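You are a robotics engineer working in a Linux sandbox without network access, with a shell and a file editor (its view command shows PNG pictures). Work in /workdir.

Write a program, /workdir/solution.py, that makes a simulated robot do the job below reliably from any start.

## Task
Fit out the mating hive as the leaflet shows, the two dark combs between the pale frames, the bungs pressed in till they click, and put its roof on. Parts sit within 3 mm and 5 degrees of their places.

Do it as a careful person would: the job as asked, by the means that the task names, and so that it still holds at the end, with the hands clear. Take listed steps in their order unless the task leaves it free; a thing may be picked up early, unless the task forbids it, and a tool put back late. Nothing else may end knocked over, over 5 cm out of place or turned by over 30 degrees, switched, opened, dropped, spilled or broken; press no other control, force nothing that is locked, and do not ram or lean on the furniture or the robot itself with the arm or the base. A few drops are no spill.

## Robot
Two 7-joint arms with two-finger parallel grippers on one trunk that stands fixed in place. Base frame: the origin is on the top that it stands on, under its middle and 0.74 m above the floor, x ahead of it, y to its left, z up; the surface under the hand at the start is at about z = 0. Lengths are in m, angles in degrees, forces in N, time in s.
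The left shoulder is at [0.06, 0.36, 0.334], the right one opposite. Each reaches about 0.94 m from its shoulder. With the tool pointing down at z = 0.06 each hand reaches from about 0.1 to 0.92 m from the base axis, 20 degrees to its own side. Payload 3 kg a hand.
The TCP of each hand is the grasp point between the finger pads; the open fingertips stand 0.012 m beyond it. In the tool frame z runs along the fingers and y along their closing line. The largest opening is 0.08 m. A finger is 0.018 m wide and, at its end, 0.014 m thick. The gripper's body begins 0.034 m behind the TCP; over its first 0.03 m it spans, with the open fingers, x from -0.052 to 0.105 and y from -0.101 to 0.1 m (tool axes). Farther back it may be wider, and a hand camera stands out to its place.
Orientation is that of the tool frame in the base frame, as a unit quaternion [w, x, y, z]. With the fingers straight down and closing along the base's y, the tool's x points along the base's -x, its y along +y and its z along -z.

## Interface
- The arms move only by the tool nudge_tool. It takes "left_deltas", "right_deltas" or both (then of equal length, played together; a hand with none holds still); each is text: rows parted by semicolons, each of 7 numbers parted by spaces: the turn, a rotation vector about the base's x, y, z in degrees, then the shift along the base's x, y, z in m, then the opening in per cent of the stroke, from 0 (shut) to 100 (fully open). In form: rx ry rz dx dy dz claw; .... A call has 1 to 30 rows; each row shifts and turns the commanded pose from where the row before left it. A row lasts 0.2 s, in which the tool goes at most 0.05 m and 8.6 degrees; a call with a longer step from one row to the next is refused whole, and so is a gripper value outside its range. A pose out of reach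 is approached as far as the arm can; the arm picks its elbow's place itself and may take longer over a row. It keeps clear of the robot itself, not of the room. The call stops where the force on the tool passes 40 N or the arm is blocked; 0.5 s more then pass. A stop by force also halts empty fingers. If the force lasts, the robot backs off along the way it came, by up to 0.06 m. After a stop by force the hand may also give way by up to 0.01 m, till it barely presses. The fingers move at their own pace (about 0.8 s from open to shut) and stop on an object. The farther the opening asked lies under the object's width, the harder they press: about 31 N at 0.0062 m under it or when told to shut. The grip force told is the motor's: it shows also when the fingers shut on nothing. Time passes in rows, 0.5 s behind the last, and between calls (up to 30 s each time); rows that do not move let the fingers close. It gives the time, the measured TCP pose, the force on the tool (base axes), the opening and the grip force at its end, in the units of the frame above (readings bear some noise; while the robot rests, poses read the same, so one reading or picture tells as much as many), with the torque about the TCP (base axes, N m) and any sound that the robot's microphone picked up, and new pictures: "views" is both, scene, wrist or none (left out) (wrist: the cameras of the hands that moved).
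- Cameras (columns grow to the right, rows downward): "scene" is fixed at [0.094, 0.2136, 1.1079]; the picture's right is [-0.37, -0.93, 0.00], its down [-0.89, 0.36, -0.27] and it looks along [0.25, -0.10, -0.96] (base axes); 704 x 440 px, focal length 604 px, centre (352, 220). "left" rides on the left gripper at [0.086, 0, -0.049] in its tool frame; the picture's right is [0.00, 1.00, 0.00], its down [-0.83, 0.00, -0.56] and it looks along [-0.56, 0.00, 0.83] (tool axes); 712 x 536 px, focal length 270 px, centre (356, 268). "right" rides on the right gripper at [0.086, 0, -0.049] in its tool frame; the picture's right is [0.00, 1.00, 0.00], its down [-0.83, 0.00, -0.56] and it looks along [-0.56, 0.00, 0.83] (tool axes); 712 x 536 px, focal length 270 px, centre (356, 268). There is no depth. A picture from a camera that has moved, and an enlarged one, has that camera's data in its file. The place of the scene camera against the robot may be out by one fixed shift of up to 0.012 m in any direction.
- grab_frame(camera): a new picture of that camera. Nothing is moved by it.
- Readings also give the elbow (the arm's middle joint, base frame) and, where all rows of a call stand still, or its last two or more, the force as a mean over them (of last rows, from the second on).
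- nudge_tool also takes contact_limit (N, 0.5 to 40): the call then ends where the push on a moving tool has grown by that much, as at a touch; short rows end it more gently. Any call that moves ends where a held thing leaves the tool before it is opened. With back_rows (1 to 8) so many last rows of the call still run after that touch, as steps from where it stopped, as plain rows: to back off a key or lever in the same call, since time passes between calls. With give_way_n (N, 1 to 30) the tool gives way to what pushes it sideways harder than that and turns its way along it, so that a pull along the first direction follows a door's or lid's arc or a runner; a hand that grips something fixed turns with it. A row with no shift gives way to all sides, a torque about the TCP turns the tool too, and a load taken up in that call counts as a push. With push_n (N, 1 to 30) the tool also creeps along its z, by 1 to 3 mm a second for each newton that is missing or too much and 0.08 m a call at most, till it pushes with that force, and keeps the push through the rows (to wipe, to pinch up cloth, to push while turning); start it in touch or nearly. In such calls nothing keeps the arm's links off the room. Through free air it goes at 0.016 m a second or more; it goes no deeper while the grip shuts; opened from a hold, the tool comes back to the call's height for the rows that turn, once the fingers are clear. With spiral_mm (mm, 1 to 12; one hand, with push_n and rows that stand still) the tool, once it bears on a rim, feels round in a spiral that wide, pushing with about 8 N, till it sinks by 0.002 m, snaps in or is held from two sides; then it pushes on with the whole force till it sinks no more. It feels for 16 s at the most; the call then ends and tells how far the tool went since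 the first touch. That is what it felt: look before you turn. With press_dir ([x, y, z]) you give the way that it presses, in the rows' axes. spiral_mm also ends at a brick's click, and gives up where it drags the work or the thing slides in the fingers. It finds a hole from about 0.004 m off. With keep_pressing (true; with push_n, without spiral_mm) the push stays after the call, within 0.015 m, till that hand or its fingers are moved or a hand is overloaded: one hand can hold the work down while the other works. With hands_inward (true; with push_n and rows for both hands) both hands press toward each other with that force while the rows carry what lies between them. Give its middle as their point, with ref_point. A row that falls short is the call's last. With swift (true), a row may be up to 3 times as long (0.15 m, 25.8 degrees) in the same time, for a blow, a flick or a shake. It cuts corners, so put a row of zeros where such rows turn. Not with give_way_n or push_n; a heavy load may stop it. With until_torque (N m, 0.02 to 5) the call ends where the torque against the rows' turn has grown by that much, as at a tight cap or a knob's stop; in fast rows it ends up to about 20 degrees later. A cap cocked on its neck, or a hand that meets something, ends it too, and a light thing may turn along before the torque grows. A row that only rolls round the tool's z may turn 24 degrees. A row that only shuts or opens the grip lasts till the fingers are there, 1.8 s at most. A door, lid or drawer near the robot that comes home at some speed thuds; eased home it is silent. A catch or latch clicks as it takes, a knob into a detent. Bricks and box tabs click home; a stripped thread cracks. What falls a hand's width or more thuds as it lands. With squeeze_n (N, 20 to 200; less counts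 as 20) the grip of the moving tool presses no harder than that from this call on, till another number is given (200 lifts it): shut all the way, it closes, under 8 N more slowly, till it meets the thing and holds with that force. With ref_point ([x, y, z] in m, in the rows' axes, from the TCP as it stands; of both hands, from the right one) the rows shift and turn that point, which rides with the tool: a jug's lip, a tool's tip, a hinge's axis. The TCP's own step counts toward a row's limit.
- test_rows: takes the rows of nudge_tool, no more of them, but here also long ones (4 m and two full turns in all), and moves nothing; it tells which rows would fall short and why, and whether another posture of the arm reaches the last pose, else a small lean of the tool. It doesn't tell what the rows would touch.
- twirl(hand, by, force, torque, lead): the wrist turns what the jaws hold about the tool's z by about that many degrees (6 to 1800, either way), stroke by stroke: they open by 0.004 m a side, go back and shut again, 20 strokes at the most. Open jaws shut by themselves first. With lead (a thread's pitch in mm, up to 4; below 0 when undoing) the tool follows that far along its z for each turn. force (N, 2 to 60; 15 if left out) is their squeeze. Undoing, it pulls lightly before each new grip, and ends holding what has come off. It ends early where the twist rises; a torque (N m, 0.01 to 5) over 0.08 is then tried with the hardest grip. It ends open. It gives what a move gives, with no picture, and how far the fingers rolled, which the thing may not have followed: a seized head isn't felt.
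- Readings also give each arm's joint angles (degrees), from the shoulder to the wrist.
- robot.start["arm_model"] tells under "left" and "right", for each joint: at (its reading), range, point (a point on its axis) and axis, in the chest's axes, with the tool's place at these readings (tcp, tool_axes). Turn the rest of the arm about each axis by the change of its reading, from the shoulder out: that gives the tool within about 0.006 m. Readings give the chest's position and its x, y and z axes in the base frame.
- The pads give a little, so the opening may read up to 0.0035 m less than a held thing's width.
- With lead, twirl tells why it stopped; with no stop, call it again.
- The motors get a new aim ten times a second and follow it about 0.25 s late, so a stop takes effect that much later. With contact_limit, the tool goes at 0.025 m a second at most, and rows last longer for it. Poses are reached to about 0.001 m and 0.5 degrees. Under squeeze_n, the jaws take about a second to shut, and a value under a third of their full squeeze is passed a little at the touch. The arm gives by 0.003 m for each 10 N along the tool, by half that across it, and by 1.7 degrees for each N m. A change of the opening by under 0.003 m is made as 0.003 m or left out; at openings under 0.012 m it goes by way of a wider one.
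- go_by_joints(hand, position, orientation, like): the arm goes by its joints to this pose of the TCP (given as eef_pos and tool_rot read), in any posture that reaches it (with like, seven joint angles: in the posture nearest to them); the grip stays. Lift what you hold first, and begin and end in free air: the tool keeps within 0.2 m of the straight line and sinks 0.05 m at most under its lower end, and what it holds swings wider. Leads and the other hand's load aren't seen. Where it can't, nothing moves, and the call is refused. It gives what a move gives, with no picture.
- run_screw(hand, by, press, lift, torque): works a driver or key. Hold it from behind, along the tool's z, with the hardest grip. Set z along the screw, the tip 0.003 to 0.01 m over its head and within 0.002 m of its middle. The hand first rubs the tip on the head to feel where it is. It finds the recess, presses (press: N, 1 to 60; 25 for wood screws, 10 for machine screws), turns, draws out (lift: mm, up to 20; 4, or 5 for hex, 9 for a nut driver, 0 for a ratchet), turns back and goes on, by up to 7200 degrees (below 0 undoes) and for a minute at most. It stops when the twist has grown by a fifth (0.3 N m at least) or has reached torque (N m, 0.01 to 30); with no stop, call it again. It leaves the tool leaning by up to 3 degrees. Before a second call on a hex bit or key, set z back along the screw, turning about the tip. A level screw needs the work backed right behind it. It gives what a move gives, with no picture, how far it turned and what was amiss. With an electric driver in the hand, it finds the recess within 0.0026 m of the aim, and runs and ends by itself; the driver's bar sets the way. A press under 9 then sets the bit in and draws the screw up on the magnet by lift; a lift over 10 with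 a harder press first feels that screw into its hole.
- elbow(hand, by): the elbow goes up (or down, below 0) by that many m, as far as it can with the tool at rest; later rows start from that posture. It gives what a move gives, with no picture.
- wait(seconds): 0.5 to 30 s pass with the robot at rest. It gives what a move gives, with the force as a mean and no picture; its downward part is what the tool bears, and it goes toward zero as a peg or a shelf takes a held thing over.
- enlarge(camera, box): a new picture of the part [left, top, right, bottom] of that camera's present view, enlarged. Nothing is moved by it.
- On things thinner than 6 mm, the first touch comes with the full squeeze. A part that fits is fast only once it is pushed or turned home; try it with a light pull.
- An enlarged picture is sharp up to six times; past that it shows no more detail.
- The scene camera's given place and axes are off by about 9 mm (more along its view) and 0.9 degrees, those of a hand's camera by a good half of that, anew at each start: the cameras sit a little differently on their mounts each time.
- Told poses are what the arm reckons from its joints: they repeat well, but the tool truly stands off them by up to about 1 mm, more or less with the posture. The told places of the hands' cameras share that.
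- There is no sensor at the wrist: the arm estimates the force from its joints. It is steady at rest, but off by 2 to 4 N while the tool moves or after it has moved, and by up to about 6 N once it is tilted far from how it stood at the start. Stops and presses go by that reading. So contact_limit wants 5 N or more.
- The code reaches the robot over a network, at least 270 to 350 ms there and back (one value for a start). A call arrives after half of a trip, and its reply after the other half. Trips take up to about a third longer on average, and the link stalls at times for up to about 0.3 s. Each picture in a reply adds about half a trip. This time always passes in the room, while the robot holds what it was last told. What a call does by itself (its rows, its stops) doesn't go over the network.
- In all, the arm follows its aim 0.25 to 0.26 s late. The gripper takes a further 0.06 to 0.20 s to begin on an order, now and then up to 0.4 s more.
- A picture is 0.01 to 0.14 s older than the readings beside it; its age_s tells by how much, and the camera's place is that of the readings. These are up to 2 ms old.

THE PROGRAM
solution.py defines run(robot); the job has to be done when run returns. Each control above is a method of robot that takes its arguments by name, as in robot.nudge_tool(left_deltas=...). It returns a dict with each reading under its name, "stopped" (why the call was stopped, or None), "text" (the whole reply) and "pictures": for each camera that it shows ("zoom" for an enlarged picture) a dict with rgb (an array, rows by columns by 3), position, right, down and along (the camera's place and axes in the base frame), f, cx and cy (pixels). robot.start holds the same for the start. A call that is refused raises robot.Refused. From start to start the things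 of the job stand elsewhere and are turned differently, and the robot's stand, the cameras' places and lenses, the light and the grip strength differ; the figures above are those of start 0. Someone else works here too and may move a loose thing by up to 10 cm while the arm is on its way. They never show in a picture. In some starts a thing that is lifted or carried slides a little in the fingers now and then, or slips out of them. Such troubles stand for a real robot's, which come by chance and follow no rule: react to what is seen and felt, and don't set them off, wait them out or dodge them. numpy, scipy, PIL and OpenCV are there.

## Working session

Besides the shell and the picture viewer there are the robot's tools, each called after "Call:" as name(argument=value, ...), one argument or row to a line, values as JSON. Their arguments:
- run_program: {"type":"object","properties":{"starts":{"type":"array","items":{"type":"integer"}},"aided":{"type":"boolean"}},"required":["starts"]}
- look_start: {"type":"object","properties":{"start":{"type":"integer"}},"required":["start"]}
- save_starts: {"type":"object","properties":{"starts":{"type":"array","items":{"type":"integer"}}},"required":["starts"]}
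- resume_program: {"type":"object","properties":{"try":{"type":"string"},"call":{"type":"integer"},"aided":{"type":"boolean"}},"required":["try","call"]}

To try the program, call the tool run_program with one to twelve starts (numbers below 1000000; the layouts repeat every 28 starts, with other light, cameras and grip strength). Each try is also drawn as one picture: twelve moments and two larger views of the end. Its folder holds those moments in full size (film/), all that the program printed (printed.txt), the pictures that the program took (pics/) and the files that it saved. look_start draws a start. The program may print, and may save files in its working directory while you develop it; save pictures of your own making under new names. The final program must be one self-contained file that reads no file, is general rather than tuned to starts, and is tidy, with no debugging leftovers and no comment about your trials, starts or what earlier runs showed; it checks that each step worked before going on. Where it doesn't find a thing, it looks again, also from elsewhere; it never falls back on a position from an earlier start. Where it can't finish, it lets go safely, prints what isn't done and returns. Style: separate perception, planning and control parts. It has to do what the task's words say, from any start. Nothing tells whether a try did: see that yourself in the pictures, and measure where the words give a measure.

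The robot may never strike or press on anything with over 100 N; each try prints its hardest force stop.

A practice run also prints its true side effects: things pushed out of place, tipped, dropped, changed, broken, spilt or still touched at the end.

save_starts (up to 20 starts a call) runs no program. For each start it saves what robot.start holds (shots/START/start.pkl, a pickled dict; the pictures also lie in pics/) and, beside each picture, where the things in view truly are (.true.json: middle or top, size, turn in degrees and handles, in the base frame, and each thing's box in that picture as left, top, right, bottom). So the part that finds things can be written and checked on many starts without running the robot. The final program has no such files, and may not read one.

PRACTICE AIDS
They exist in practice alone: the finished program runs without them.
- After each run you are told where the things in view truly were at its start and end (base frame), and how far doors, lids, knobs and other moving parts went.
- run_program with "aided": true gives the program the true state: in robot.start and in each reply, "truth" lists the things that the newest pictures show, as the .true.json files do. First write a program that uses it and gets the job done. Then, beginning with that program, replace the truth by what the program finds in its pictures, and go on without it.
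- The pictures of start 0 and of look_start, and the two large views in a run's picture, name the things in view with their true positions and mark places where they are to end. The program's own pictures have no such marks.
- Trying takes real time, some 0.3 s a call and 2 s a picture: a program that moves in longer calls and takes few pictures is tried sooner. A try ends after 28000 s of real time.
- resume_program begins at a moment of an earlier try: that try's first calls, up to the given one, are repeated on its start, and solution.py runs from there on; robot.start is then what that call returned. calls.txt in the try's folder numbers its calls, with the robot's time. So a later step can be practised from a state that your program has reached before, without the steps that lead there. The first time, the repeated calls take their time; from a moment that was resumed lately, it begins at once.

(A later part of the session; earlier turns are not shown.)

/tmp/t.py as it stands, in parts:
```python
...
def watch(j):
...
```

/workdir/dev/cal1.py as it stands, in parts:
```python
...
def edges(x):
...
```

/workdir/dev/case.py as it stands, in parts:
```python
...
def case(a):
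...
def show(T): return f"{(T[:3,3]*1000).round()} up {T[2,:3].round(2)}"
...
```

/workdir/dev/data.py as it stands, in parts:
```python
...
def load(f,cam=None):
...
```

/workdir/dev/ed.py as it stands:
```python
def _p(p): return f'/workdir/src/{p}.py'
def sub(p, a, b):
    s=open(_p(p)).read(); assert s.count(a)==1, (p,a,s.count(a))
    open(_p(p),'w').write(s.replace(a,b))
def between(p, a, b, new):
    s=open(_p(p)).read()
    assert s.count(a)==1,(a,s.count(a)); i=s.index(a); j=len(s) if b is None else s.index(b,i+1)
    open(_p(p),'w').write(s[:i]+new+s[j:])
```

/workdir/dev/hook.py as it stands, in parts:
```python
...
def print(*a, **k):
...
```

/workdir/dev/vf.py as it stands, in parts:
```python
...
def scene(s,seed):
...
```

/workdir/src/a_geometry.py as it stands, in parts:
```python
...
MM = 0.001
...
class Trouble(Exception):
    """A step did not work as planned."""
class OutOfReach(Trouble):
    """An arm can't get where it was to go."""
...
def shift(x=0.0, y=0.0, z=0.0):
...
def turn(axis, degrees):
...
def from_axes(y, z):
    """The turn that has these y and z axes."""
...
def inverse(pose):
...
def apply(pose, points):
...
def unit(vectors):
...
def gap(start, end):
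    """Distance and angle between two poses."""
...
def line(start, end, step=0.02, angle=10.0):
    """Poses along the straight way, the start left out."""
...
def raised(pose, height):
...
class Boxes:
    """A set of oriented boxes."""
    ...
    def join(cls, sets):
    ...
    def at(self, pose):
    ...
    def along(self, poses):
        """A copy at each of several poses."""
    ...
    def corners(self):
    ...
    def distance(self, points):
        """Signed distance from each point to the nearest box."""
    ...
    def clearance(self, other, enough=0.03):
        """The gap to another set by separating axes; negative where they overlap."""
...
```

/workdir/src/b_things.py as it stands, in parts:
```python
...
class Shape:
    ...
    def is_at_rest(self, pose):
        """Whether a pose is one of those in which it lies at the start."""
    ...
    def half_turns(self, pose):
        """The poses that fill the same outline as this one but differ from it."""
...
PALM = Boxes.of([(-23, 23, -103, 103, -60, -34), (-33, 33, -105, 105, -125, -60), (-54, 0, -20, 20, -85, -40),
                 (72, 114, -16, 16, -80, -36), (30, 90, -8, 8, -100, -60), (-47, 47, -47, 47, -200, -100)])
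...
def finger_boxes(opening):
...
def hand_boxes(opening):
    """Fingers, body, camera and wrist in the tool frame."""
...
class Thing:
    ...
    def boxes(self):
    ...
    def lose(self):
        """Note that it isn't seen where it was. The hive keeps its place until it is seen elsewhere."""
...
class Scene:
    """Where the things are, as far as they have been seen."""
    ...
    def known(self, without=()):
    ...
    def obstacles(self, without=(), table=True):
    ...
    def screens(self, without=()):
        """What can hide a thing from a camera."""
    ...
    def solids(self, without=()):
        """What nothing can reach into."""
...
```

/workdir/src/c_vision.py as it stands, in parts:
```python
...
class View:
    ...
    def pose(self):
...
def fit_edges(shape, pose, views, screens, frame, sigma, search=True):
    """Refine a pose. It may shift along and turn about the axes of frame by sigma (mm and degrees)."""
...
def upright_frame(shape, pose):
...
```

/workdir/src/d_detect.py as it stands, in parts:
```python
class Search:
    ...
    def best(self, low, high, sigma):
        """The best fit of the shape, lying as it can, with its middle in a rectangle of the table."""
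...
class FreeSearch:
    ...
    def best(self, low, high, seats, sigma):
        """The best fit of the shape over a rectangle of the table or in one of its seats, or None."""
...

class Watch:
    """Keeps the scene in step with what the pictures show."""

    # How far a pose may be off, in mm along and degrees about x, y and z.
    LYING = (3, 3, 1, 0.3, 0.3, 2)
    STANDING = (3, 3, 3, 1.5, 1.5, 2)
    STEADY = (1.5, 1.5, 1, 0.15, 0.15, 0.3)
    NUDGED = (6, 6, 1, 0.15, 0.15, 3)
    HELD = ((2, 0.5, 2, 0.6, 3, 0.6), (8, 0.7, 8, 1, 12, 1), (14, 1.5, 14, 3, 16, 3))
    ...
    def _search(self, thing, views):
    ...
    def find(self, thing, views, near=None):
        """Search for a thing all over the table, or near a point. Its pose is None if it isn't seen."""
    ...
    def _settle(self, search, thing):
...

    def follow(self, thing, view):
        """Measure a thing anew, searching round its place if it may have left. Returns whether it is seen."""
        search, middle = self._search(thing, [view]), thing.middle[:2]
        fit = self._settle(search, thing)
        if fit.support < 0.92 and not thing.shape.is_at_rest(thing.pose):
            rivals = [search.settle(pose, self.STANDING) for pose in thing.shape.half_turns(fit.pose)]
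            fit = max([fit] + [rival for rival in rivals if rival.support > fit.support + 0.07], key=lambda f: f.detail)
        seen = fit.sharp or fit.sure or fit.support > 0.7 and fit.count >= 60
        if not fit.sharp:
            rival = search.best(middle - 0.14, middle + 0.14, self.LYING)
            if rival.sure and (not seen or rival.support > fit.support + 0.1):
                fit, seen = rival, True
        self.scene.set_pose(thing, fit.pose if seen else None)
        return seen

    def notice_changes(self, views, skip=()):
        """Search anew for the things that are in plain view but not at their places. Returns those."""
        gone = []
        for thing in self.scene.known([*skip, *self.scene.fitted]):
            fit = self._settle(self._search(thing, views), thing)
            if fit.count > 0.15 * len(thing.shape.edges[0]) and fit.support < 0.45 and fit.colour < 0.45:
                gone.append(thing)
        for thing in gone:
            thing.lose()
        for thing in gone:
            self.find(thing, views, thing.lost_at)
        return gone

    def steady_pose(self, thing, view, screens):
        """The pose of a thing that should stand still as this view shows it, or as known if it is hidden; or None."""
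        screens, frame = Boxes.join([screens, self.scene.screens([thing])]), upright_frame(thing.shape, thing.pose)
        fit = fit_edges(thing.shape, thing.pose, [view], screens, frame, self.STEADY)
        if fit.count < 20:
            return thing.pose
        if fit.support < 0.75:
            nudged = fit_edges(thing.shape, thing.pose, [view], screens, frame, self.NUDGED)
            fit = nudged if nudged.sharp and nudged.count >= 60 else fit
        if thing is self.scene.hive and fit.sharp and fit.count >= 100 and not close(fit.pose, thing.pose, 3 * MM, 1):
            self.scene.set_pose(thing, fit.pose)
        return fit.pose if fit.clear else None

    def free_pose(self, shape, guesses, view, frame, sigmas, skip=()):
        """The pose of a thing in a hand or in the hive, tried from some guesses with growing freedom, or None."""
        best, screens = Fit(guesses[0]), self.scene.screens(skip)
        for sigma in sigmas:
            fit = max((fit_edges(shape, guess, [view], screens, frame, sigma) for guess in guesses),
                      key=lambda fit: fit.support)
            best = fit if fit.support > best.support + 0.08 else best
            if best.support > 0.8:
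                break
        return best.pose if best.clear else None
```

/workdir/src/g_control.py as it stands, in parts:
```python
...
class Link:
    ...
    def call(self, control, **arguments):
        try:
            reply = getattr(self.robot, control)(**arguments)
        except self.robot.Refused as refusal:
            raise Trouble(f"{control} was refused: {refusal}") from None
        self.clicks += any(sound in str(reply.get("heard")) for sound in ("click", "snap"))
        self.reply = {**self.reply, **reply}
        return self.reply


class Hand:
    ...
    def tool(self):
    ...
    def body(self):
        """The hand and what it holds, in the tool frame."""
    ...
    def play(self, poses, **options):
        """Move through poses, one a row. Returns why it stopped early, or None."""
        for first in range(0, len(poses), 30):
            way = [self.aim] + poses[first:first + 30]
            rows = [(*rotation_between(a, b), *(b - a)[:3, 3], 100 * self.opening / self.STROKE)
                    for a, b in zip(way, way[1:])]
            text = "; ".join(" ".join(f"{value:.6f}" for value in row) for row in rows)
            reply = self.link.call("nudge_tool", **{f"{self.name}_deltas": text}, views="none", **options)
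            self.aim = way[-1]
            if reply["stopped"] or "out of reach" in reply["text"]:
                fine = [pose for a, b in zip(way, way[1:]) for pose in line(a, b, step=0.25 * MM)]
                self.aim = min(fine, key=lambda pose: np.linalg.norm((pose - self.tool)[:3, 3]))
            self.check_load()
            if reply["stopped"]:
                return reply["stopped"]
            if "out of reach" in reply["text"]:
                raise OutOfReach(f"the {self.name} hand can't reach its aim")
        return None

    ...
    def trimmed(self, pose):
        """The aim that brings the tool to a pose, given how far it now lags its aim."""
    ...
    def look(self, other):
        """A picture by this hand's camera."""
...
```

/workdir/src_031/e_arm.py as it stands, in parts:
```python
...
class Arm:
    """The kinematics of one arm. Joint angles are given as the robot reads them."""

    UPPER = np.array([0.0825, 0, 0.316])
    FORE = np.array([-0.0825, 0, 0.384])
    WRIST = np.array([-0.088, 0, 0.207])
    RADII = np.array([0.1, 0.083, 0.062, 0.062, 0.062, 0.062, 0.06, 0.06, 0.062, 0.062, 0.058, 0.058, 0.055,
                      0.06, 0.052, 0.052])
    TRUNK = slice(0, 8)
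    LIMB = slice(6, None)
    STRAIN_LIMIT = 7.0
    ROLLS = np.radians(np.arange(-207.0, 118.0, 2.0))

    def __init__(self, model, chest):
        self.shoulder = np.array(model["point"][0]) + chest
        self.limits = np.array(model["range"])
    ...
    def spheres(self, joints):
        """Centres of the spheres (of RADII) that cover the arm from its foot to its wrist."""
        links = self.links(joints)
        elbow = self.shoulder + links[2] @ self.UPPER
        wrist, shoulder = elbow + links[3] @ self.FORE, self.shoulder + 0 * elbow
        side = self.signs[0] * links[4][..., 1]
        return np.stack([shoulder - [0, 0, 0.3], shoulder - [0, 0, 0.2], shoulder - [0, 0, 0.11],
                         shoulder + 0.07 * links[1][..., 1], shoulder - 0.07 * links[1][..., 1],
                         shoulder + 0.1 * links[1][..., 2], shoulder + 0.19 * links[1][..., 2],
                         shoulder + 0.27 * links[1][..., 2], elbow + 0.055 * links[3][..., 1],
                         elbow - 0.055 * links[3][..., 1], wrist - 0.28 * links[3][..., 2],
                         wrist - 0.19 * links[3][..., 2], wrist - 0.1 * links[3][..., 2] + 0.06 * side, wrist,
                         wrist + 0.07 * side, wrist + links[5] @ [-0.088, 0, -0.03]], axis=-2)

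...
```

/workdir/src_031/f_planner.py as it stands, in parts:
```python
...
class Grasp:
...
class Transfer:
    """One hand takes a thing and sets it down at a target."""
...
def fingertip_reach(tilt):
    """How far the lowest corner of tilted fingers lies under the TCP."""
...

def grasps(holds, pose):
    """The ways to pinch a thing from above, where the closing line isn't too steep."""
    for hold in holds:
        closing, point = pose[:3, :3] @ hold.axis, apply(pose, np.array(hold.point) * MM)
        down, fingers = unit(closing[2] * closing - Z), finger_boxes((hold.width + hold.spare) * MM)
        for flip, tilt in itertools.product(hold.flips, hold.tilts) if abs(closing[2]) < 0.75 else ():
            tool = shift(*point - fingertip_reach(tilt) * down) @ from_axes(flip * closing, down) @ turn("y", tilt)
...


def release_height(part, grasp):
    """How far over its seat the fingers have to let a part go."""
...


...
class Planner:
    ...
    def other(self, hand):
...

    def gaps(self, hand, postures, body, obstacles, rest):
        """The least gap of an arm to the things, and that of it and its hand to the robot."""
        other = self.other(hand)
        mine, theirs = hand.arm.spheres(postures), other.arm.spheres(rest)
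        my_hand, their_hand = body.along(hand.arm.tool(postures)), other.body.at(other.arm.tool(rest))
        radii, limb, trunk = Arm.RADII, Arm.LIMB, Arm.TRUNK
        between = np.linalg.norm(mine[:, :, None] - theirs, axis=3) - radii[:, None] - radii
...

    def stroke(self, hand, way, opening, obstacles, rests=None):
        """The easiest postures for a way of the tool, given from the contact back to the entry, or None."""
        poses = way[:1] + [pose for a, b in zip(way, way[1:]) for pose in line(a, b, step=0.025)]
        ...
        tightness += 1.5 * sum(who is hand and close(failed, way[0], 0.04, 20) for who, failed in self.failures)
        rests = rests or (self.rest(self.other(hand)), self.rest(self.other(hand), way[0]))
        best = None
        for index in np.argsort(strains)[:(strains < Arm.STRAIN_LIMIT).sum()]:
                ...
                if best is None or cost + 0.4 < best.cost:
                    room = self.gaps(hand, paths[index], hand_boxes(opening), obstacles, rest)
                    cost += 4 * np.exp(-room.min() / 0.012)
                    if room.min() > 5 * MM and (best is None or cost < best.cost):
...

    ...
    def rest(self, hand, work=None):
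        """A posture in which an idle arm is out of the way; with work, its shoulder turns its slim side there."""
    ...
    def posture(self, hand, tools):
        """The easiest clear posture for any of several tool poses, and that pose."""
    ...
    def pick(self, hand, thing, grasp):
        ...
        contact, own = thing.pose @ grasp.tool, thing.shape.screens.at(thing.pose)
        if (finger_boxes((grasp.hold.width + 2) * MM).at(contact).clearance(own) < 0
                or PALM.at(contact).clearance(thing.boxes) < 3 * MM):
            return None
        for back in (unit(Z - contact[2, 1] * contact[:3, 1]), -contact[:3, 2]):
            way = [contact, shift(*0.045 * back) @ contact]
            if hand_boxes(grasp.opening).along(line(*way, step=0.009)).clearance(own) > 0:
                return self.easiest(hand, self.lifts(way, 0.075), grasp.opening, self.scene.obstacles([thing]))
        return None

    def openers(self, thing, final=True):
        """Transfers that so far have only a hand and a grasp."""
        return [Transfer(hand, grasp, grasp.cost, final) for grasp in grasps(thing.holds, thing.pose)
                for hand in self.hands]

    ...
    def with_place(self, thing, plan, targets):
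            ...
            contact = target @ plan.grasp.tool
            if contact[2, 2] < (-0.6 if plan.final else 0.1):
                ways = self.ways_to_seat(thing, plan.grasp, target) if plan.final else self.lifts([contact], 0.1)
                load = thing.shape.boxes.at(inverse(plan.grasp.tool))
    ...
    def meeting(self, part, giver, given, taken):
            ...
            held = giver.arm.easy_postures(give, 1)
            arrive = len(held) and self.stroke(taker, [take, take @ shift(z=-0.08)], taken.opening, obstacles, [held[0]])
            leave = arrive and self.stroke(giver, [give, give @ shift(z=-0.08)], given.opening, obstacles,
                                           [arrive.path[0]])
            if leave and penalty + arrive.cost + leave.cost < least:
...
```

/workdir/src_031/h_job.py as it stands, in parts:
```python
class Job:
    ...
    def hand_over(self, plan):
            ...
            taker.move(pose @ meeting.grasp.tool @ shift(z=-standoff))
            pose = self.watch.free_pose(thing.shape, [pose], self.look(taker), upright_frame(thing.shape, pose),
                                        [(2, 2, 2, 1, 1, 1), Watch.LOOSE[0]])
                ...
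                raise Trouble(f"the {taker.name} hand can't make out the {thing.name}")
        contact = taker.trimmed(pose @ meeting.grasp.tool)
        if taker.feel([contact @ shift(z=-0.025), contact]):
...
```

```bash
cd /workdir; ls runs | tail -22; cat dev/hook.py; cat dev/inject.py; cat dev/case.py dev/st.py; cat dev/ev.sh dev/sum.sh
```

```text
028_start174
028_start176
028_start177
028_start180
028_start182
028_start183
028_start184
028_start190
028_start191
028_start195
029_start184
030_start2
030_start23
031_start1008
031_start1011
031_start1014
031_start1017
031_start1020
031_start1023
031_start1026
031_start1029
031_start1032


# ---- development hook
import pickle as _pickle, time as _time
from PIL import Image as _Image
np.set_printoptions(precision=2, suppress=True, linewidth=200)
_LOG = open("log.txt", "w")
_COUNT = [0]
def LOG(*a):
    print(*a, file=_LOG, flush=True)
def _show(T):
    return f"{(T[:3,3]*1000).round(1)} {Rotation.from_matrix(T[:3,:3]).as_euler('xyz',degrees=True).round(2)}"
def _true_pose(t):
    n,c,yaw=t['name'],np.array(t['centre']),t['yaw']
    if n=='mating hive': return shift(c[0],c[1],0)@turn('z',yaw+90)@shift(.0175,0,0)
    if n=='entrance gate': return shift(*c)@turn('z',yaw+90)@turn('y',-t['tilt'])@shift(0.01,0,-.05)
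    if n=='leaflet': return shift(c[0],c[1],0)@turn('z',yaw+90)@shift(-.0965,0,0)@turn('y',33)
    return shift(c[0],c[1],t['foot_top_z'][0])@turn('z',yaw+90)
_NAMES={'mating hive':['hive'],'frame rack':['rack'],'leaflet':['leaflet'],'entrance gate':['gate'],'queen excluder':['excluder'],'syrup feeder':['feeder'],'comb frame':['first comb','second comb'],'foundation frame':['first pale frame','second pale frame'],'crown board':['crown board'],'cork bung':['first bung','second bung'],'hive roof':['roof']}
def _use_truth(sc,tr):
    by={t.name:t for t in sc.things}; used={}
    for t in sorted(tr,key=lambda t:t['centre'][1]):
        k=used.get(t['name'],0); used[t['name']]=k+1
        if k<len(_NAMES[t['name']]): by[_NAMES[t['name']][k]].pose=_true_pose(t)
_call = Link.call
def _logged(self, control, **k):
    _COUNT[0] += 1
    try:
        r = _call(self, control, **k)
    except Trouble as e:
        LOG(f"#{_COUNT[0]} REFUSED", e); raise
    h = k.get("hand") or k.get("camera") or ("left" if "left_deltas" in k else "right")
    if control in ("grab_frame", "enlarge"):
        LOG(f"#{_COUNT[0]} t={r['t']} {control} {h}")
    else:
        n = k.get(h + "_deltas", "").count(";") + 1
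        extra = {a: b for a, b in k.items() if a not in ("hand", "position", "orientation", "like", "views", "left_deltas", "right_deltas")}
        snd = [l for l in r["text"].split("\n") if any(w in l.lower() for w in ("heard", "click", "thud", "reach", "short", "spiral", "left the", "sank", "felt"))]
        if k.get("like") is not None and np.abs(np.array(r[h+'_joint angles']) - k['like']).max() > 4: snd.append(f"LIKE {np.array(k['like']).round()} GOT {np.array(r[h+'_joint angles']).round()}")
        LOG(f"#{_COUNT[0]} t={r['t']} {control[:5]} {h[0]} n={n} {extra or ''} p={np.array(r[h+'_eef_pos'])*1000} F={np.array(r[h+'_force'])} M={np.array(r[h+'_torque'])} w={r[h+'_grip_width']*1000:.1f} {(r['stopped'] or '').replace('the force on the tool changed by as much as was asked','TOUCH').split('; the commanded')[0]} {[l for l in snd if l != r['stopped']] or ''}")
    return r
Link.call = _logged
_View_init = View.__init__
def _saving(self, picture, camera, screens):
    _View_init(self, picture, camera, screens)
    self.tag = _COUNT[0]
    r = {k: v for k, v in _LINK[0].reply.items() if k not in ("pictures",)}
    picture = {**picture, "rgb": cv2.imencode(".jpg", picture["rgb"], [cv2.IMWRITE_JPEG_QUALITY, 97, cv2.IMWRITE_JPEG_SAMPLING_FACTOR, cv2.IMWRITE_JPEG_SAMPLING_FACTOR_444])[1]}
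    _pickle.dump(dict(P=picture, reply=r, offset=camera.offset.copy(), screens=(screens.centres, screens.axes, screens.halves),
                      poses={t.name: t.pose for t in _SCENE[0].things}), open(f"v{_COUNT[0]:03d}.pkl", "wb"))
View.__init__ = _saving
_LINK, _SCENE = [None], [None]
_Link_init, _Scene_init = Link.__init__, Scene.__init__
def _li(self, robot): _Link_init(self, robot); _LINK[0] = self
def _si(self): _Scene_init(self); _SCENE[0] = self
Link.__init__, Scene.__init__ = _li, _si
import functools as _ft, builtins as _bi
def print(*a, **k):
    if "file" not in k: LOG("PRINT", *a)
    _bi.print(*a, **k)
def _rel(A, B):
    d = inverse(A) @ B
    return f"d={(d[:3,3]*1000).round(2)} r={Rotation.from_matrix(d[:3,:3]).as_rotvec(degrees=True).round(2)}"
_SHAPES = {id(v): k for k, v in list(globals().items()) if isinstance(v, Shape)}
_fit_edges, _QUIET = fit_edges, [0]
def fit_edges(shape, pose, views, screens, frame, sigma, search=True):
    f = _fit_edges(shape, pose, views, screens, frame, sigma, search)
    if not _QUIET[0]:
        LOG(f"    fit {_SHAPES[id(shape)]} s={sigma[0]} sup={f.support:.2f} n={f.count} {_rel(pose, f.pose)} -> {_show(f.pose)}")
        _pickle.dump((_SHAPES[id(shape)], pose, f.pose, frame, sigma, (screens.centres, screens.axes, screens.halves), views[-1].camera.offset), open(f"v{views[-1].tag:03d}.fits", "ab"))
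    return f
def _quiet(owner, name, after=None):
    f = getattr(owner, name) if owner else globals()[name]
    def g(*a, **k):
        _QUIET[0] += 1; t0 = _time.process_time()
        try: r = f(*a, **k)
        finally: _QUIET[0] -= 1
        if after: after(r, _time.process_time() - t0, *a)
        return r
    setattr(owner, name, g) if owner else globals().__setitem__(name, g)
_quiet(None, "calibrate", lambda r, t, cam, *a: LOG("  calib", _show(r), cam.offset * 1000))
_quiet(Search, "best", lambda r, t, s, *a: LOG(f"  best {_SHAPES[id(s.shape)]} sup={r.support:.2f} col={r.colour:.2f} n={r.count} {_show(r.pose)} {t:.1f}s"))
_quiet(FreeSearch, "best", lambda r, t, s, *a: LOG(f"  free {_SHAPES[id(s.shape)]} " + (f"sup={r.support:.2f} col={r.colour:.2f} n={r.count} {_show(r.pose)} mid {apply(r.pose, s.shape.middle)*1000}" if r else "none") + f" {t:.1f}s"))
_quiet(Watch, "notice_changes", lambda r, t, *a: r and LOG("  changes", [x.name for x in r]))
def _plan_log(r, t, *a):
    thing, p = r
    if isinstance(p, Slide): LOG(f"PLAN slide {thing.name} {p.hand.name} cost {p.cost:.1f} {_rel(thing.pose, p.motion @ thing.pose)} {t:.1f}s")
    else: LOG(f"PLAN {'fit' if p.final else 'relay'} {thing.name} {p.hand.name} cost {p.cost:.1f} tilt {np.degrees(np.arcsin(p.place.contact[2,0])):.0f} {'' if p.pick else 'FROM HAND'} {p.grasp.hold.point} w{p.grasp.hold.width} {'MEET' if p.meeting else ''} {t:.1f}s")
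_quiet(Planner, "next_move", _plan_log)
_next_move = Planner.next_move
def _kept_move(self, part):
    sc = self.scene
    _pickle.dump(dict(poses={t.name: t.pose for t in sc.things}, centre=sc.centre, fitted=[t.name for t in sc.fitted], call=_COUNT[0], part=part.name, seats={t.name: t.seat for t in sc.parts},
                      reply={k: v for k, v in _LINK[0].reply.items() if k != 'pictures'}, held=[(h.load.name, h.load.holds.index(h.grasp.hold), h.grasp.tool) if h.load else None for h in self.hands],
                      hands=[(h.camera.offset, h.camera.table_colour, h.mount, h.aim, h.opening) for h in self.hands]), open(f"state_{_COUNT[0]:04d}.pkl", "wb"))
    if part.pose is not None and not part.shape.is_at_rest(part.pose): LOG(f"LIES {part.name} #{_COUNT[0]} mid {(part.middle*1000).round()} up {part.pose[2,:3].round(2)}")
    return _next_move(self, part)
Planner.next_move = _kept_move
def _announce(name):
    f = getattr(Job, name)
    def g(*a, **k):
        LOG("STEP", name); return f(*a, **k)
    setattr(Job, name, g)
for _n in ("take", "hand_over", "insert", "press_home", "press_with_fingertips", "sits_right", "put_back", "stand_clear", "slide", "set_down", "preview_seat", "look_round"):
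    if hasattr(Job, _n): _announce(_n)
_do_step = Job.do_step
def _saved_step(self, part):
    if part in self.scene.fitted: return
    _pickle.dump(dict(poses={t.name: t.pose for t in self.scene.things}, centre=self.scene.centre, fitted=[t.name for t in self.scene.fitted], call=_COUNT[0], reply={k: v for k, v in self.link.reply.items() if k != 'pictures'},
                      hands=[(h.camera.offset, h.camera.table_colour, h.mount, h.aim, h.opening) for h in self.hands]), open(f"state{len(self.scene.fitted):02d}.pkl", "wb"))
    LOG(f"==== {part.name} (after call {_COUNT[0]})")
    return _do_step(self, part)
Job.do_step = _saved_step

# ---- practice only: lets chosen parts fall once while they are carried, and goes on past parts that fail
_DROP = {}
def _arm_drops(robot, names):
    rng = np.random.default_rng(int(robot.start["pictures"]["left"]["rgb"].sum()) % 99991 if "left" in robot.start.get("pictures", {}) else 1)
    for n in names: _DROP[n] = rng.uniform(0.04, 0.16) if rng.random() < 0.5 else rng.uniform(0.16, 0.45)
    if "gate" in _DROP and rng.random() < 0.4: _DROP["gate"] += 0.4
    LOG("DROPS", {k: round(v, 2) for k, v in _DROP.items()})
_play, _go = Hand.play, Hand.go
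def _drop(hand):
    thing = hand.load; del _DROP[thing.name]
    LOG("INJECT drop", thing.name)
    hand.load = None
    hand.opening = min(hand.grasp.hold.width * MM + 5 * MM, 0.08); _play(hand, [hand.aim] * 4)
    hand.opening = 0.0; _play(hand, [hand.aim])
    hand.load = thing
    if hand.holds_on: LOG("INJECT still held")
    hand.check_load()
def _play2(self, poses, **k):
    name = self.load.name if self.load else None
    if name in _DROP and not k:
        d = np.cumsum(np.linalg.norm(np.diff([p[:3, 3] for p in [self.aim] + poses], axis=0), axis=1))
        if d[-1] > _DROP[name]:
            i = int(np.searchsorted(d, _DROP[name])) + 1
            _play(self, poses[:i]); _drop(self)
            return _play(self, poses[i:])
        _DROP[name] -= d[-1]
    return _play(self, poses, **k)
def _go2(self, posture, tool=None):
    name = self.load.name if self.load else None
    if name in _DROP:
        d = gap(self.tool, self.arm.tool(posture))[0]
        if d > _DROP[name]:
            _go(self, self.joints + (posture - self.joints) * max(_DROP[name] / d, 0.1)); _drop(self)
        else: _DROP[name] -= d
    return _go(self, posture, tool)
Hand.play, Hand.go = _play2, _go2
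_step = Job.do_step
def _lenient(self, part):
    try: _step(self, part)
    except Trouble as e:
        print("FAILED", e, "at", None if part.pose is None else _show(part.pose))
        self.stand_clear()
        if part.shape is CROWN: self.scene.parts[:] = [p for p in self.scene.parts if p.shape is not BUNG]
        if part.pose is None: self.scene.things.remove(part)
Job.do_step = _lenient
def run(robot):
    job = Job(robot)
    _arm_drops(robot, [p.name for p in job.scene.parts])
    job.run()
# case.py RUN/START:call ... -> plan from a saved state
from fake import *
import glob
def case(a):
    r,n=a.split(':'); d=glob.glob(f'/workdir/runs/{r.split("/")[0]}_start{r.split("/")[1]}')[0]
    st=pickle.load(open(f'{d}/state_{int(n):04d}.pkl','rb')); sc=Scene(); by={t.name:t for t in sc.things}
    for k,p in st['poses'].items(): by[k].pose=p
    for k,p in st['seats'].items():
        if k in by: by[k].seat=p
    sc.centre,sc.fitted=st['centre'],[by[k] for k in st['fitted']]
    j=make_job(sc)
    for h,held in zip(j.hands,st['held']):
        h.q=np.array(st['reply'][h.name+'_joint angles']); h.aim=h.tool
        if held:
            h.load=by[held[0]]; h.grasp=Grasp(h.load.holds[min(held[1],len(h.load.holds)-1)],held[2],0); h.w=h.grasp.hold.width*MM
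    return j,by[st['part']]
def show(T): return f"{(T[:3,3]*1000).round()} up {T[2,:3].round(2)}"
def tell(thing,p):
    if isinstance(p,Slide): return f"slide {thing.name} {p.hand.name} cost {p.cost:.1f} by {((apply(p.motion,thing.middle)-thing.middle)*1000).round()} turn {rotation_between(np.eye(4),p.motion)[2]:.0f}"
    if not isinstance(p,Transfer): return f"{type(p).__name__} {thing.name} {p.hand.name} cost {p.cost:.1f}"
    return f"{'fit' if p.final else 'relay'} {thing.name} {p.hand.name} cost {p.cost:.1f} {p.grasp.hold.point} w{p.grasp.hold.width} {'MEET' if p.meeting else ''} {'' if p.final else show(p.target)}"
def one_case(a):
    j,part=case(a); t0=time.time()
    try: r=tell(*j.planner.next_move(part))
    except Trouble as e: r='NOWAY'
    return f"{a} {part.name}: {r} {time.time()-t0:.0f}s"
if __name__=='__main__':
    from multiprocessing import Pool
    for r in Pool(2).imap(one_case,sys.argv[1:]): print(r,flush=True)
from data import *
def state(run,nn):
    st=pickle.load(open(f'/workdir/runs/{run}/state{nn}.pkl','rb')); sc=Scene(); by={t.name:t for t in sc.things}
    for n,p in st['poses'].items(): by[n].pose=p
    sc.centre,sc.fitted=st['centre'],[by[n] for n in st['fitted']]
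    hands=[FakeHand(h) for h in HANDS]
    for h in hands: h.joints=np.array(st['reply'][h.name+'_joint angles'])
    return sc,hands,Planner(sc,hands)
#!/bin/sh
# usage: ev.sh RUNDIR PART -> events of a step
cd /workdir; awk -v p="==== $2" '/^====/{on=index($0,p)==1} /^#/{n=$1} on&&/^(PRINT|PLAN|LIES|INJECT|  free|  changes|====)|REFUSED|40 N|its limit/{print n" "$0}' runs/$1/log.txt | cut -c1-${3:-170}
#!/bin/sh
# usage: sum.sh RUNNO -> odd events per start
cd /workdir; for d in runs/$1_start*; do python3 - $d <<'P'
import re,sys,numpy as np
d=sys.argv[1]; part=''; out=[]; n=''
for l in open(d+'/log.txt'):
    if l.startswith('===='): part=l.split('(')[0][5:].strip()
    if l.startswith('#'): n=l.split()[0]
    if l.startswith('PRINT') and 'fitted out' not in l: out.append(f"{n} {l[6:].strip()[:70]}")
    if '40 N' in l: out.append(f"{n} 40N in {part}")
    if 'thud' in l or 'REFUSED' in l: out.append(f"{n} {'thud' if 'thud' in l else 'refused'} {part}")
    m=re.search(r'fit (\w+) s=(2|8) sup=([\d.]+) n=(\d+) d=\[(.*?)\] r=\[(.*?)\]',l)
    if m and float(m[3])>.75 and np.linalg.norm(np.array(m[5].split(),float))>4: out.append(f"{n} slid {m[1]} {np.array(m[5].split(),float).round()}")
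    if l.startswith('STEP insert'): k=0
    if 'TOUCH' in l and "8.0}" in l:
        k+=1
        if k==2: out.append(f"{n} snag {part}")
print(d[-9:],' | '.join(out)[:700])
P
done
```

```bash
cd /workdir; awk '/^#33 /,/^#44 /' runs/031_start1017/log.txt | cut -c1-330; cat dev/pm.py; dev/py pm.py runs/031_start1017/v038.pkl 2>&1 | tail -2; cat dev/ov.py | head -30
```

```text
#33 t=122.0 grab_frame left
    fit FEEDER s=3 sup=0.61 n=298 d=[-1.67 10.49 -0.36] r=[-0.12 -0.02  0.78] -> [ 422.2 -308.     0. ] [  0.02   0.03 115.24]
  best FEEDER sup=0.95 col=0.64 n=303 [ 429.3 -322.9    0.1] [ -0.03  -0.02 115.26] 0.4s
PRINT gate: the feeder is not where it was
PLAN slide gate right cost 12.5 d=[ 21.46  48.64 -84.7 ] r=[0. 0. 0.] 3.5s
STEP slide
#34 t=129.6 nudge r n=1  p=[ 379.8 -702.1  413.9] F=[ 1.6  1.3 -0.3] M=[-0.14  0.3  -0.01] w=60.0  
#35 t=132.9 go_by l n=1  p=[546.5  72.7 433.3] F=[ 1.4 -1.5 -0.3] M=[ 0.33  0.14 -0.01] w=31.8  
#36 t=135.3 go_by l n=1  p=[379.6 359.5 413.8] F=[ 0.7 -2.   0.3] M=[0.51 0.04 0.17] w=31.8  
#37 t=140.2 go_by r n=1  p=[ 551.5 -267.8  146.3] F=[2.2 0.3 1.1] M=[-0.21  0.34 -0.07] w=60.0  
#38 t=140.2 grab_frame right
    fit GATE s=3 sup=1.00 n=141 d=[ 0.03 -0.29 -0.36] r=[0.31 0.01 0.01] -> [ 551.1 -238.6    2. ] [  0.4  -75.75  90.81]
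#39 t=143.6 nudge r n=3  p=[ 552.4 -267.7   71.6] F=[0.2 1.  2.3] M=[-0.29  0.25 -0.34] w=60.0  
#40 t=143.6 grab_frame right
    fit GATE s=3 sup=0.95 n=130 d=[0.   0.34 0.43] r=[ 0.04  0.01 -0.04] -> [ 550.8 -239.     2.1] [  0.6  -75.74  90.65]
#41 t=146.1 nudge r n=1  p=[ 552.2 -267.8   71.5] F=[0.4 1.  2.2] M=[-0.3   0.27 -0.33] w=0.0  
#42 t=148.3 nudge r n=10 {'contact_limit': 6.0} p=[ 552.2 -267.6   50.1] F=[0.6 0.3 1. ] M=[-0.05  0.25 -0.02] w=0.0 stopped in row 7 (right hand): the arm was blocked (forearm on something outside) 
PRINT gate: the right hand didn't land on the gate
#43 t=149.8 nudge r n=3  p=[ 552.2 -268.6   71.3] F=[ 0.8  0.8 -0.1] M=[-0.11  0.36 -0.12] w=0.0  
#44 t=151.6 nudge r n=3  p=[ 551.8 -267.9  146.2] F=[ 0.9  0.3 -1.1] M=[-0.23  0.29 -0.16] w=0.0  
# pm.py RUN cols width n... -> /tmp/m.jpg
from data import *
ims=[]
for n in sys.argv[4:]:
    im=load(f'/workdir/runs/{sys.argv[1]}/v{int(n):03d}.pkl').d['P']['rgb'][...,::-1].copy()
    cv2.putText(im,n,(3,18),0,0.6,(0,255,255),2); ims.append(im)
grid(ims,int(sys.argv[2]),'/tmp/m.jpg',int(sys.argv[3]))
                 ~~~~~~~~^^^
IndexError: list index out of range
# usage: ov.py RUN n1 n2 ... -> /tmp/m.jpg with the last fit(s) of each view drawn
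from data import *
import sol
def fits_of(f):
    out=[]
    if os.path.exists(f):
        with open(f,'rb') as h:
            while True:
                try: out.append(pickle.load(h))
                except EOFError: break
    return out
if __name__=='__main__':
    run=sys.argv[1]; ims=[]
    for n in sys.argv[2:]:
        f=f'/workdir/runs/{run}/v{int(n):03d}'; v=load(f+'.pkl'); last={x[0]:x for x in fits_of(f+'.fits')}
        im=overlay(v,[(getattr(sol,k),x[2]) for k,x in last.items()],sc=1.0); cv2.putText(im,n,(5,20),0,.7,(0,255,255),2); ims.append(im)
    grid(ims,2 if len(ims)<5 else 3,'/tmp/m.jpg',w=1400 if len(ims)>1 else None)
```

```bash
cd /workdir; cat > /tmp/a.py <<'EOF'
from case import *
j,part=case('031/1017:33')
sc=j.scene; h=j.hands[1]
import pickle
d=pickle.load(open('/workdir/runs/031_start1017/v040.pkl','rb'))
q=np.array(d['reply']['right_joint angles']); print(q, d['reply']['right_elbow'])
T=h.arm.tool(q); q2=h.arm.follow(q[None],line(T,raised(T,-0.0215)))[0,-1]
print(show(T), T[:3,:3].round(2))
S=h.arm.spheres(q2)
for t in sc.known():
    g=t.boxes.distance(S)-Arm.RADII
    if g.min()<0.06: print(t.name, (g*1000).round())
    g=hand_boxes(0).at(raised(T,-0.0215)).clearance(t.boxes,0.1)
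    if g<0.05: print('  hand',t.name,g)
print((S*1000).round())
print(show(sc.leaflet.pose), (sc.leaflet.boxes.corners()*1000).round())
EOF
dev/py /tmp/a.py; dev/py ov.py 031_start1017 38 40; grep -h "blocked" runs/0[23]*/log.txt | cut -c1-50,110-260 | head -20; ls runs/031_start1017 | head -20
```

```text
[   0.7   26.5   -5.   139.7  -66.   -17.7 -145.6] [0.274, -0.3639, 0.5802]
[ 553. -268.   71.] up [ 0.42 -0.01 -0.91] [[ 0.78  0.5   0.36]
 [ 0.45 -0.86  0.22]
 [ 0.42 -0.01 -0.91]]
hive [ 18.  51.  98. 181. 177. 234. 303. 370. 366. 373. 285. 200.  99.  46.   6. 116.]
  hand leaflet 0.0288660032734533
  hand roof 0.04592921207885001
crown board [ 12.  85. 181. 311. 268. 365. 440. 505. 506. 495. 427. 345. 248. 186. 163. 273.]
feeder [223. 242. 283. 333. 348. 355. 394. 439. 400. 421. 316. 227. 132.  39.  36. 107.]
  hand feeder 0.017028249946649667
  hand gate 0.019328194508442382
[[  60. -360.   34.]
 [  60. -360.  134.]
 [  60. -360.  224.]
 [  51. -291.  334.]
 [  69. -430.  334.]
 [ 110. -354.  420.]
 [ 155. -348.  498.]
 [ 196. -342.  567.]
 [ 292. -291.  560.]
 [ 288. -400.  571.]
 [ 390. -358.  478.]
 [ 406. -367.  390.]
 [ 372. -344.  290.]
 [ 439. -386.  204.]
 [ 382. -349.  190.]
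 [ 466. -320.  264.]]
[ 591. -251.    2.] up [-0.55  0.    0.84] [[ 588. -461.    3.]
 [ 760. -461.  267.]
 [ 588.  -41.    3.]
 [ 760.  -41.  267.]
 [ 591. -461.    1.]
 [ 763. -461.  265.]
 [ 591.  -41.    2.]
 [ 763.  -41.  266.]]
#42 t=148.3 nudge r n=10 {'contact_limit': 6.0} p=] w=0.0 stopped in row 7 (right hand): the arm was blocked (forearm on something outside) 
#51 t=165.6 nudge r n=10 {'contact_limit': 6.0} p=.11] w=0.0 stopped in row 8 (right hand): the arm was blocked (forearm on something outside) 
#60 t=183.2 nudge r n=10 {'contact_limit': 6.0} p=] w=0.0 stopped in row 7 (right hand): the arm was blocked (forearm on something outside) 
calls.txt
film
film.png
log.txt
pics
printed.txt
solution.py
state00.pkl
state01.pkl
state02.pkl
state03.pkl
state04.pkl
state05.pkl
state06.pkl
state07.pkl
state_0022.pkl
state_0030.pkl
state_0033.pkl
state_0044.pkl
state_0053.pkl
```

View /tmp/m.jpg

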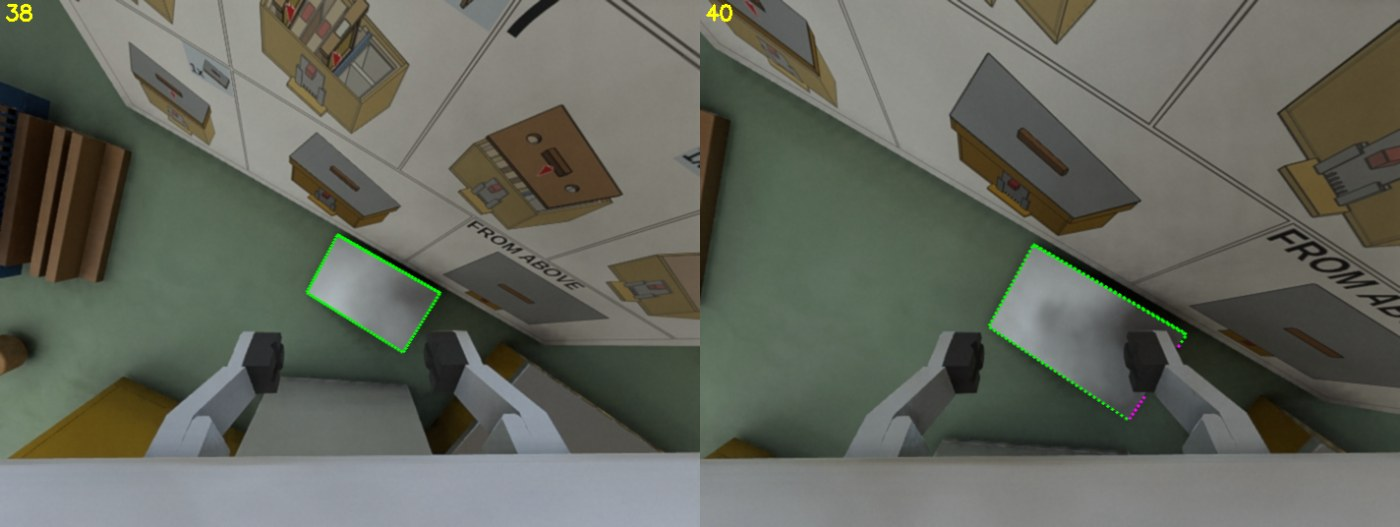

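```bash
cd /workdir; grep -h "REFUSED" runs/0[23]*/log.txt | cut -c1-260 | sed 's/^#[0-9]* //' | sort | uniq -c | sort -rn | head -8; cat > /tmp/e2.py <<'EOF'
from ed import *
# arm model
sub('e_arm','0.06, 0.052, 0.052])','0.06, 0.06, 0.052])')
sub('e_arm','wrist + 0.07 * side,','wrist + 0.075 * side,')
# P3, P4
between('d_detect','    def follow(self, thing, view):','        seen = fit.sharp','''    def follow(self, thing, view):
        """Measure a thing anew, searching round its place if it may have left. Returns whether it is seen."""
        search, middle = self._search(thing, [view]), thing.middle[:2]
        fit = self._settle(search, thing)
        if not thing.shape.is_at_rest(thing.pose):
            fit = right_way_round(thing.shape, fit, lambda pose: search.settle(pose, self.STANDING))
''')
sub('d_detect','''class Watch:''','''def right_way_round(shape, fit, settle):
    """A fit, or that of the shape turned by a half turn if this suits the picture clearly better."""
    rivals = [settle(pose) for pose in shape.half_turns(fit.pose)] if fit.support < 0.92 else []
    return max([fit] + [rival for rival in rivals if rival.support > fit.support + 0.07], key=lambda f: f.detail)


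class Watch:''')
between('d_detect','    def notice_changes','    def steady_pose','''    def notice_changes(self, views, skip=()):
        """Search anew for the things that are in plain view but not at their places. Returns those."""
        gone = []
        for thing in self.scene.known([*skip, *self.scene.fitted]):
            found_again = thing.lost_at is not None and np.linalg.norm(thing.middle - thing.lost_at) < 5 * MM
            fit = self._settle(self._search(thing, views), thing)
            if fit.count > 0.15 * len(thing.shape.edges[0]) and max(fit.support, fit.colour) < 0.45 and not found_again:
                gone.append(thing)
        for thing in gone:
            thing.lose()
        for thing in gone:
            self.find(thing, views, thing.lost_at)
        return gone

''')
sub('d_detect','''        return best.pose if best.clear else None
''','''        return best.pose if best.clear else None

    def offered_pose(self, shape, guess, view):
        """The pose of a thing that the other hand holds out, whichever way round that is; or None."""
        def settle(pose, sigma=self.LOOSE[0]):
            return fit_edges(shape, pose, [view], self.scene.screens(), upright_frame(shape, pose), sigma)

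        fit = settle(guess, (2, 2, 2, 1, 1, 1))
        fit = right_way_round(shape, fit if fit.support > 0.8 else max(fit, settle(guess), key=lambda f: f.support), settle)
        return fit.pose if fit.clear else None
''')
between('h_job','''            pose = self.watch.free_pose(thing.shape, [pose], self.look(taker)''','''        contact = taker.trimmed(pose''','''            pose = self.watch.offered_pose(thing.shape, pose, self.look(taker))
            if pose is None:
                raise Trouble(f"the {taker.name} hand can't make out the {thing.name}")
            if gap(pose, giver.load_pose)[1] > 90:
                giver.grasp = replace(giver.grasp, tool=inverse(pose) @ giver.tool)
                raise Trouble(f"the {thing.name} is the other way round")
''')
# L1
sub('f_planner','''    def gaps(self, hand, postures, body, obstacles, rest):
        """The least gap of an arm to the things, and that of it and its hand to the robot."""''','''    def gaps(self, hand, postures, body, obstacles, rest, meeting=False):
        """The least gap of an arm to the things, and that of it and its hand to the robot."""''')
sub('f_planner','''        my_hand, their_hand = body.along(hand.arm.tool(postures)), other.body.at(other.arm.tool(rest))
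''','''        my_hand = body.along(hand.arm.tool(postures))
        their_hand = (PALM if meeting else other.body).at(other.arm.tool(rest))
''')
sub('f_planner','''    def stroke(self, hand, way, opening, obstacles, rests=None):
        """The easiest postures for a way of the tool, given from the contact back to the entry, or None."""''','''    def stroke(self, hand, way, opening, obstacles, partner=None):
        """The easiest postures for a way of the tool, given from the contact back to the entry, or None.

        Where the hands meet, partner is the other arm's posture.
        """''')
sub('f_planner','''        rests = rests or (self.rest(self.other(hand)), self.rest(self.other(hand), way[0]))
''','''        meeting = partner is not None
        rests = [partner] if meeting else (self.rest(self.other(hand)), self.rest(self.other(hand), way[0]))
''')
sub('f_planner','hand_boxes(opening), obstacles, rest)\n                    cost','hand_boxes(opening), obstacles, rest, meeting)\n                    cost')
sub('f_planner','obstacles, [held[0]])','obstacles, held[0])')
sub('f_planner','''            leave = arrive and self.stroke(giver, [give, give @ shift(z=-0.08)], given.opening, obstacles,
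                                           [arrive.path[0]])''','''            leave = arrive and self.stroke(giver, [give, give @ shift(z=-0.08)], given.opening, obstacles, arrive.path[0])''')
# L2
between('f_planner','def grasps(holds, pose):','def release_height','''def grasps(holds, pose, ground=Scene.TABLE):
    """The ways to pinch a thing from above, where the closing line isn't too steep, as deep as the ground allows."""
    for hold in holds:
        closing, point = pose[:3, :3] @ hold.axis, apply(pose, np.array(hold.point) * MM)
        down = unit(closing[2] * closing - Z)
        fingers = Boxes.join([finger_boxes((hold.width + hold.spare) * MM), finger_boxes(hold.width * MM)])
        for flip, tilt in itertools.product(hold.flips, hold.tilts) if abs(closing[2]) < 0.75 else ():
            tool = shift(*point - fingertip_reach(tilt) * down) @ from_axes(flip * closing, down) @ turn("y", tilt)
            lack = 0.7 * MM - fingers.at(shift(*hold.depth * MM * down) @ tool).clearance(ground, 0.7 * MM)
            depth = hold.depth * MM - lack / -down[2]
            if depth > MM:
                yield Grasp(hold, inverse(pose) @ shift(*depth * down) @ tool,
                            hold.cost + (tilt / 22) ** 2 + (tilt < 0) * 0.3)


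''')
sub('f_planner','''        return [Transfer(hand, grasp, grasp.cost, final) for grasp in grasps(thing.holds, thing.pose)
                for hand in self.hands]''','''        ground = Scene.TABLE if thing.shape.is_at_rest(thing.pose) else self.scene.solids([thing])
        return [Transfer(hand, grasp, grasp.cost, final) for grasp in grasps(thing.holds, thing.pose, ground)
                for hand in self.hands]''')
between('f_planner','''        if (finger_boxes((grasp.hold.width + 2) * MM)''','''        for back in''','''        shut, obstacles = finger_boxes((grasp.hold.width + 2) * MM).at(contact), self.scene.obstacles([thing])
        if shut.clearance(Boxes.join([own, obstacles])) < 0 or PALM.at(contact).clearance(thing.boxes) < 3 * MM:
            return None
''')
sub('f_planner','grasp.opening, self.scene.obstacles([thing]))\n        return None','grasp.opening, obstacles)\n        return None')
# L3
sub('f_planner','''            if contact[2, 2] < (-0.6 if plan.final else 0.1):
''','''            lack = max(MM - finger_boxes(plan.grasp.opening).at(contact).corners()[:, 2].min(), 0)
            if contact[2, 2] < (-0.6 if plan.final else 0.1) and lack < 0.012:
                target, contact = raised(target, lack), raised(contact, lack)
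''')
# L8, blocked
sub('g_control','raise Trouble(f"{control} was refused','raise OutOfReach(f"{control} was refused')
sub('g_control','''            if reply["stopped"]:
                return reply["stopped"]
            if "out of reach" in reply["text"]:
                raise OutOfReach(f"the {self.name} hand can't reach its aim")
''','''            if reply["stopped"] and "blocked" not in reply["stopped"]:
                return reply["stopped"]
            if reply["stopped"] or "out of reach" in reply["text"]:
                raise OutOfReach(f"the {self.name} hand can't reach its aim")
''')
EOF
dev/py /tmp/e2.py 2>&1 | tail -3; for r in 1026 1014; do grep -B3 -A2 REFUSED runs/031_start$r/log.txt | cut -c1-200 | head -16; done
```

```text
     43 REFUSED go_by_joints was refused: it found no way there; nothing moved
STEP preview_seat
#672 t=1491.8 nudge l n=1  p=[380.2 551.8 414.5] F=[-1.5 -0.9  0.9] M=[-0.06 -0.13 -0.08] w=80.0  
#673 t=1494.8 go_by r n=1  p=[ 380.  -552.4  414.4] F=[ 1.8 -0.8  2.3] M=[-0.07  0.17  0.02] w=26.0  
#674 REFUSED go_by_joints was refused: it found no way there; nothing moved
PRINT roof: go_by_joints was refused: it found no way there; nothing moved
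LIES roof #674 mid [589.  36.  26.] up [ 0.26 -0.01 -0.96]
PLAN fit roof left cost 3.6 tilt -0  (87, 0, 10) w6 MEET 2.0s
STEP preview_seat
#675 t=1498.1 nudge l n=1  p=[380.2 551.7 414.5] F=[-2.  -0.5  1. ] M=[-0.01 -0.21 -0.02] w=80.0  
#676 REFUSED go_by_joints was refused: it found no way there; nothing moved
PRINT roof: go_by_joints was refused: it found no way there; nothing moved
LIES roof #676 mid [589.  36.  26.] up [ 0.26 -0.01 -0.96]
PLAN fit roof left cost 3.6 tilt -0  (87, 0, 10) w6 MEET 1.8s
STEP preview_seat
#677 t=1501.2 nudge l n=1  p=[380.2 551.7 414.5] F=[-1.9 -0.6  0.9] M=[ 0.   -0.2  -0.02] w=80.0  
#678 REFUSED go_by_joints was refused: it found no way there; nothing moved
#69 t=173.8 nudge r n=8  p=[ 559.1 -265.2  269.7] F=[ 2.  -0.4 -1. ] M=[0.12 0.01 0.04] w=59.1  
STEP hand_over
#70 t=175.3 nudge l n=1  p=[380.4 360.  413.9] F=[-0.1  0.6  0.2] M=[-0.01  0.19 -0.14] w=40.0  
#71 REFUSED go_by_joints was refused: it found no way there; nothing moved
PRINT gate: go_by_joints was refused: it found no way there; nothing moved
PRINT gate: there is no way to take the gate to its seat
--
PLAN fit excluder left cost 2.0 tilt 0  (0, 0, 102) w6  3.1s
STEP take
#122 t=286.5 nudge l n=1  p=[ 219.4 -199.7  182.9] F=[-0.4  0.6 -0.8] M=[ 0.04 -0.06  0.08] w=19.8  
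#123 REFUSED go_by_joints was refused: it found no way there; nothing moved
#124 t=290.9 go_by l n=1  p=[379.5 360.2 414. ] F=[0.9 0.3 0. ] M=[ 0.06  0.22 -0.16] w=19.8  
#125 t=293.8 go_by r n=1  p=[ 380.4 -658.2  413.3] F=[ 1.4  1.8 -0.8] M=[-0.19  0.01  0.07] w=80.0  
--
STEP insert
#249 t=646.1 go_by r n=1  p=[ 380.  -657.9  414.6] F=[0.9 1.6 0.4] M=[-0.03  0.06  0.1 ] w=20.5  
```

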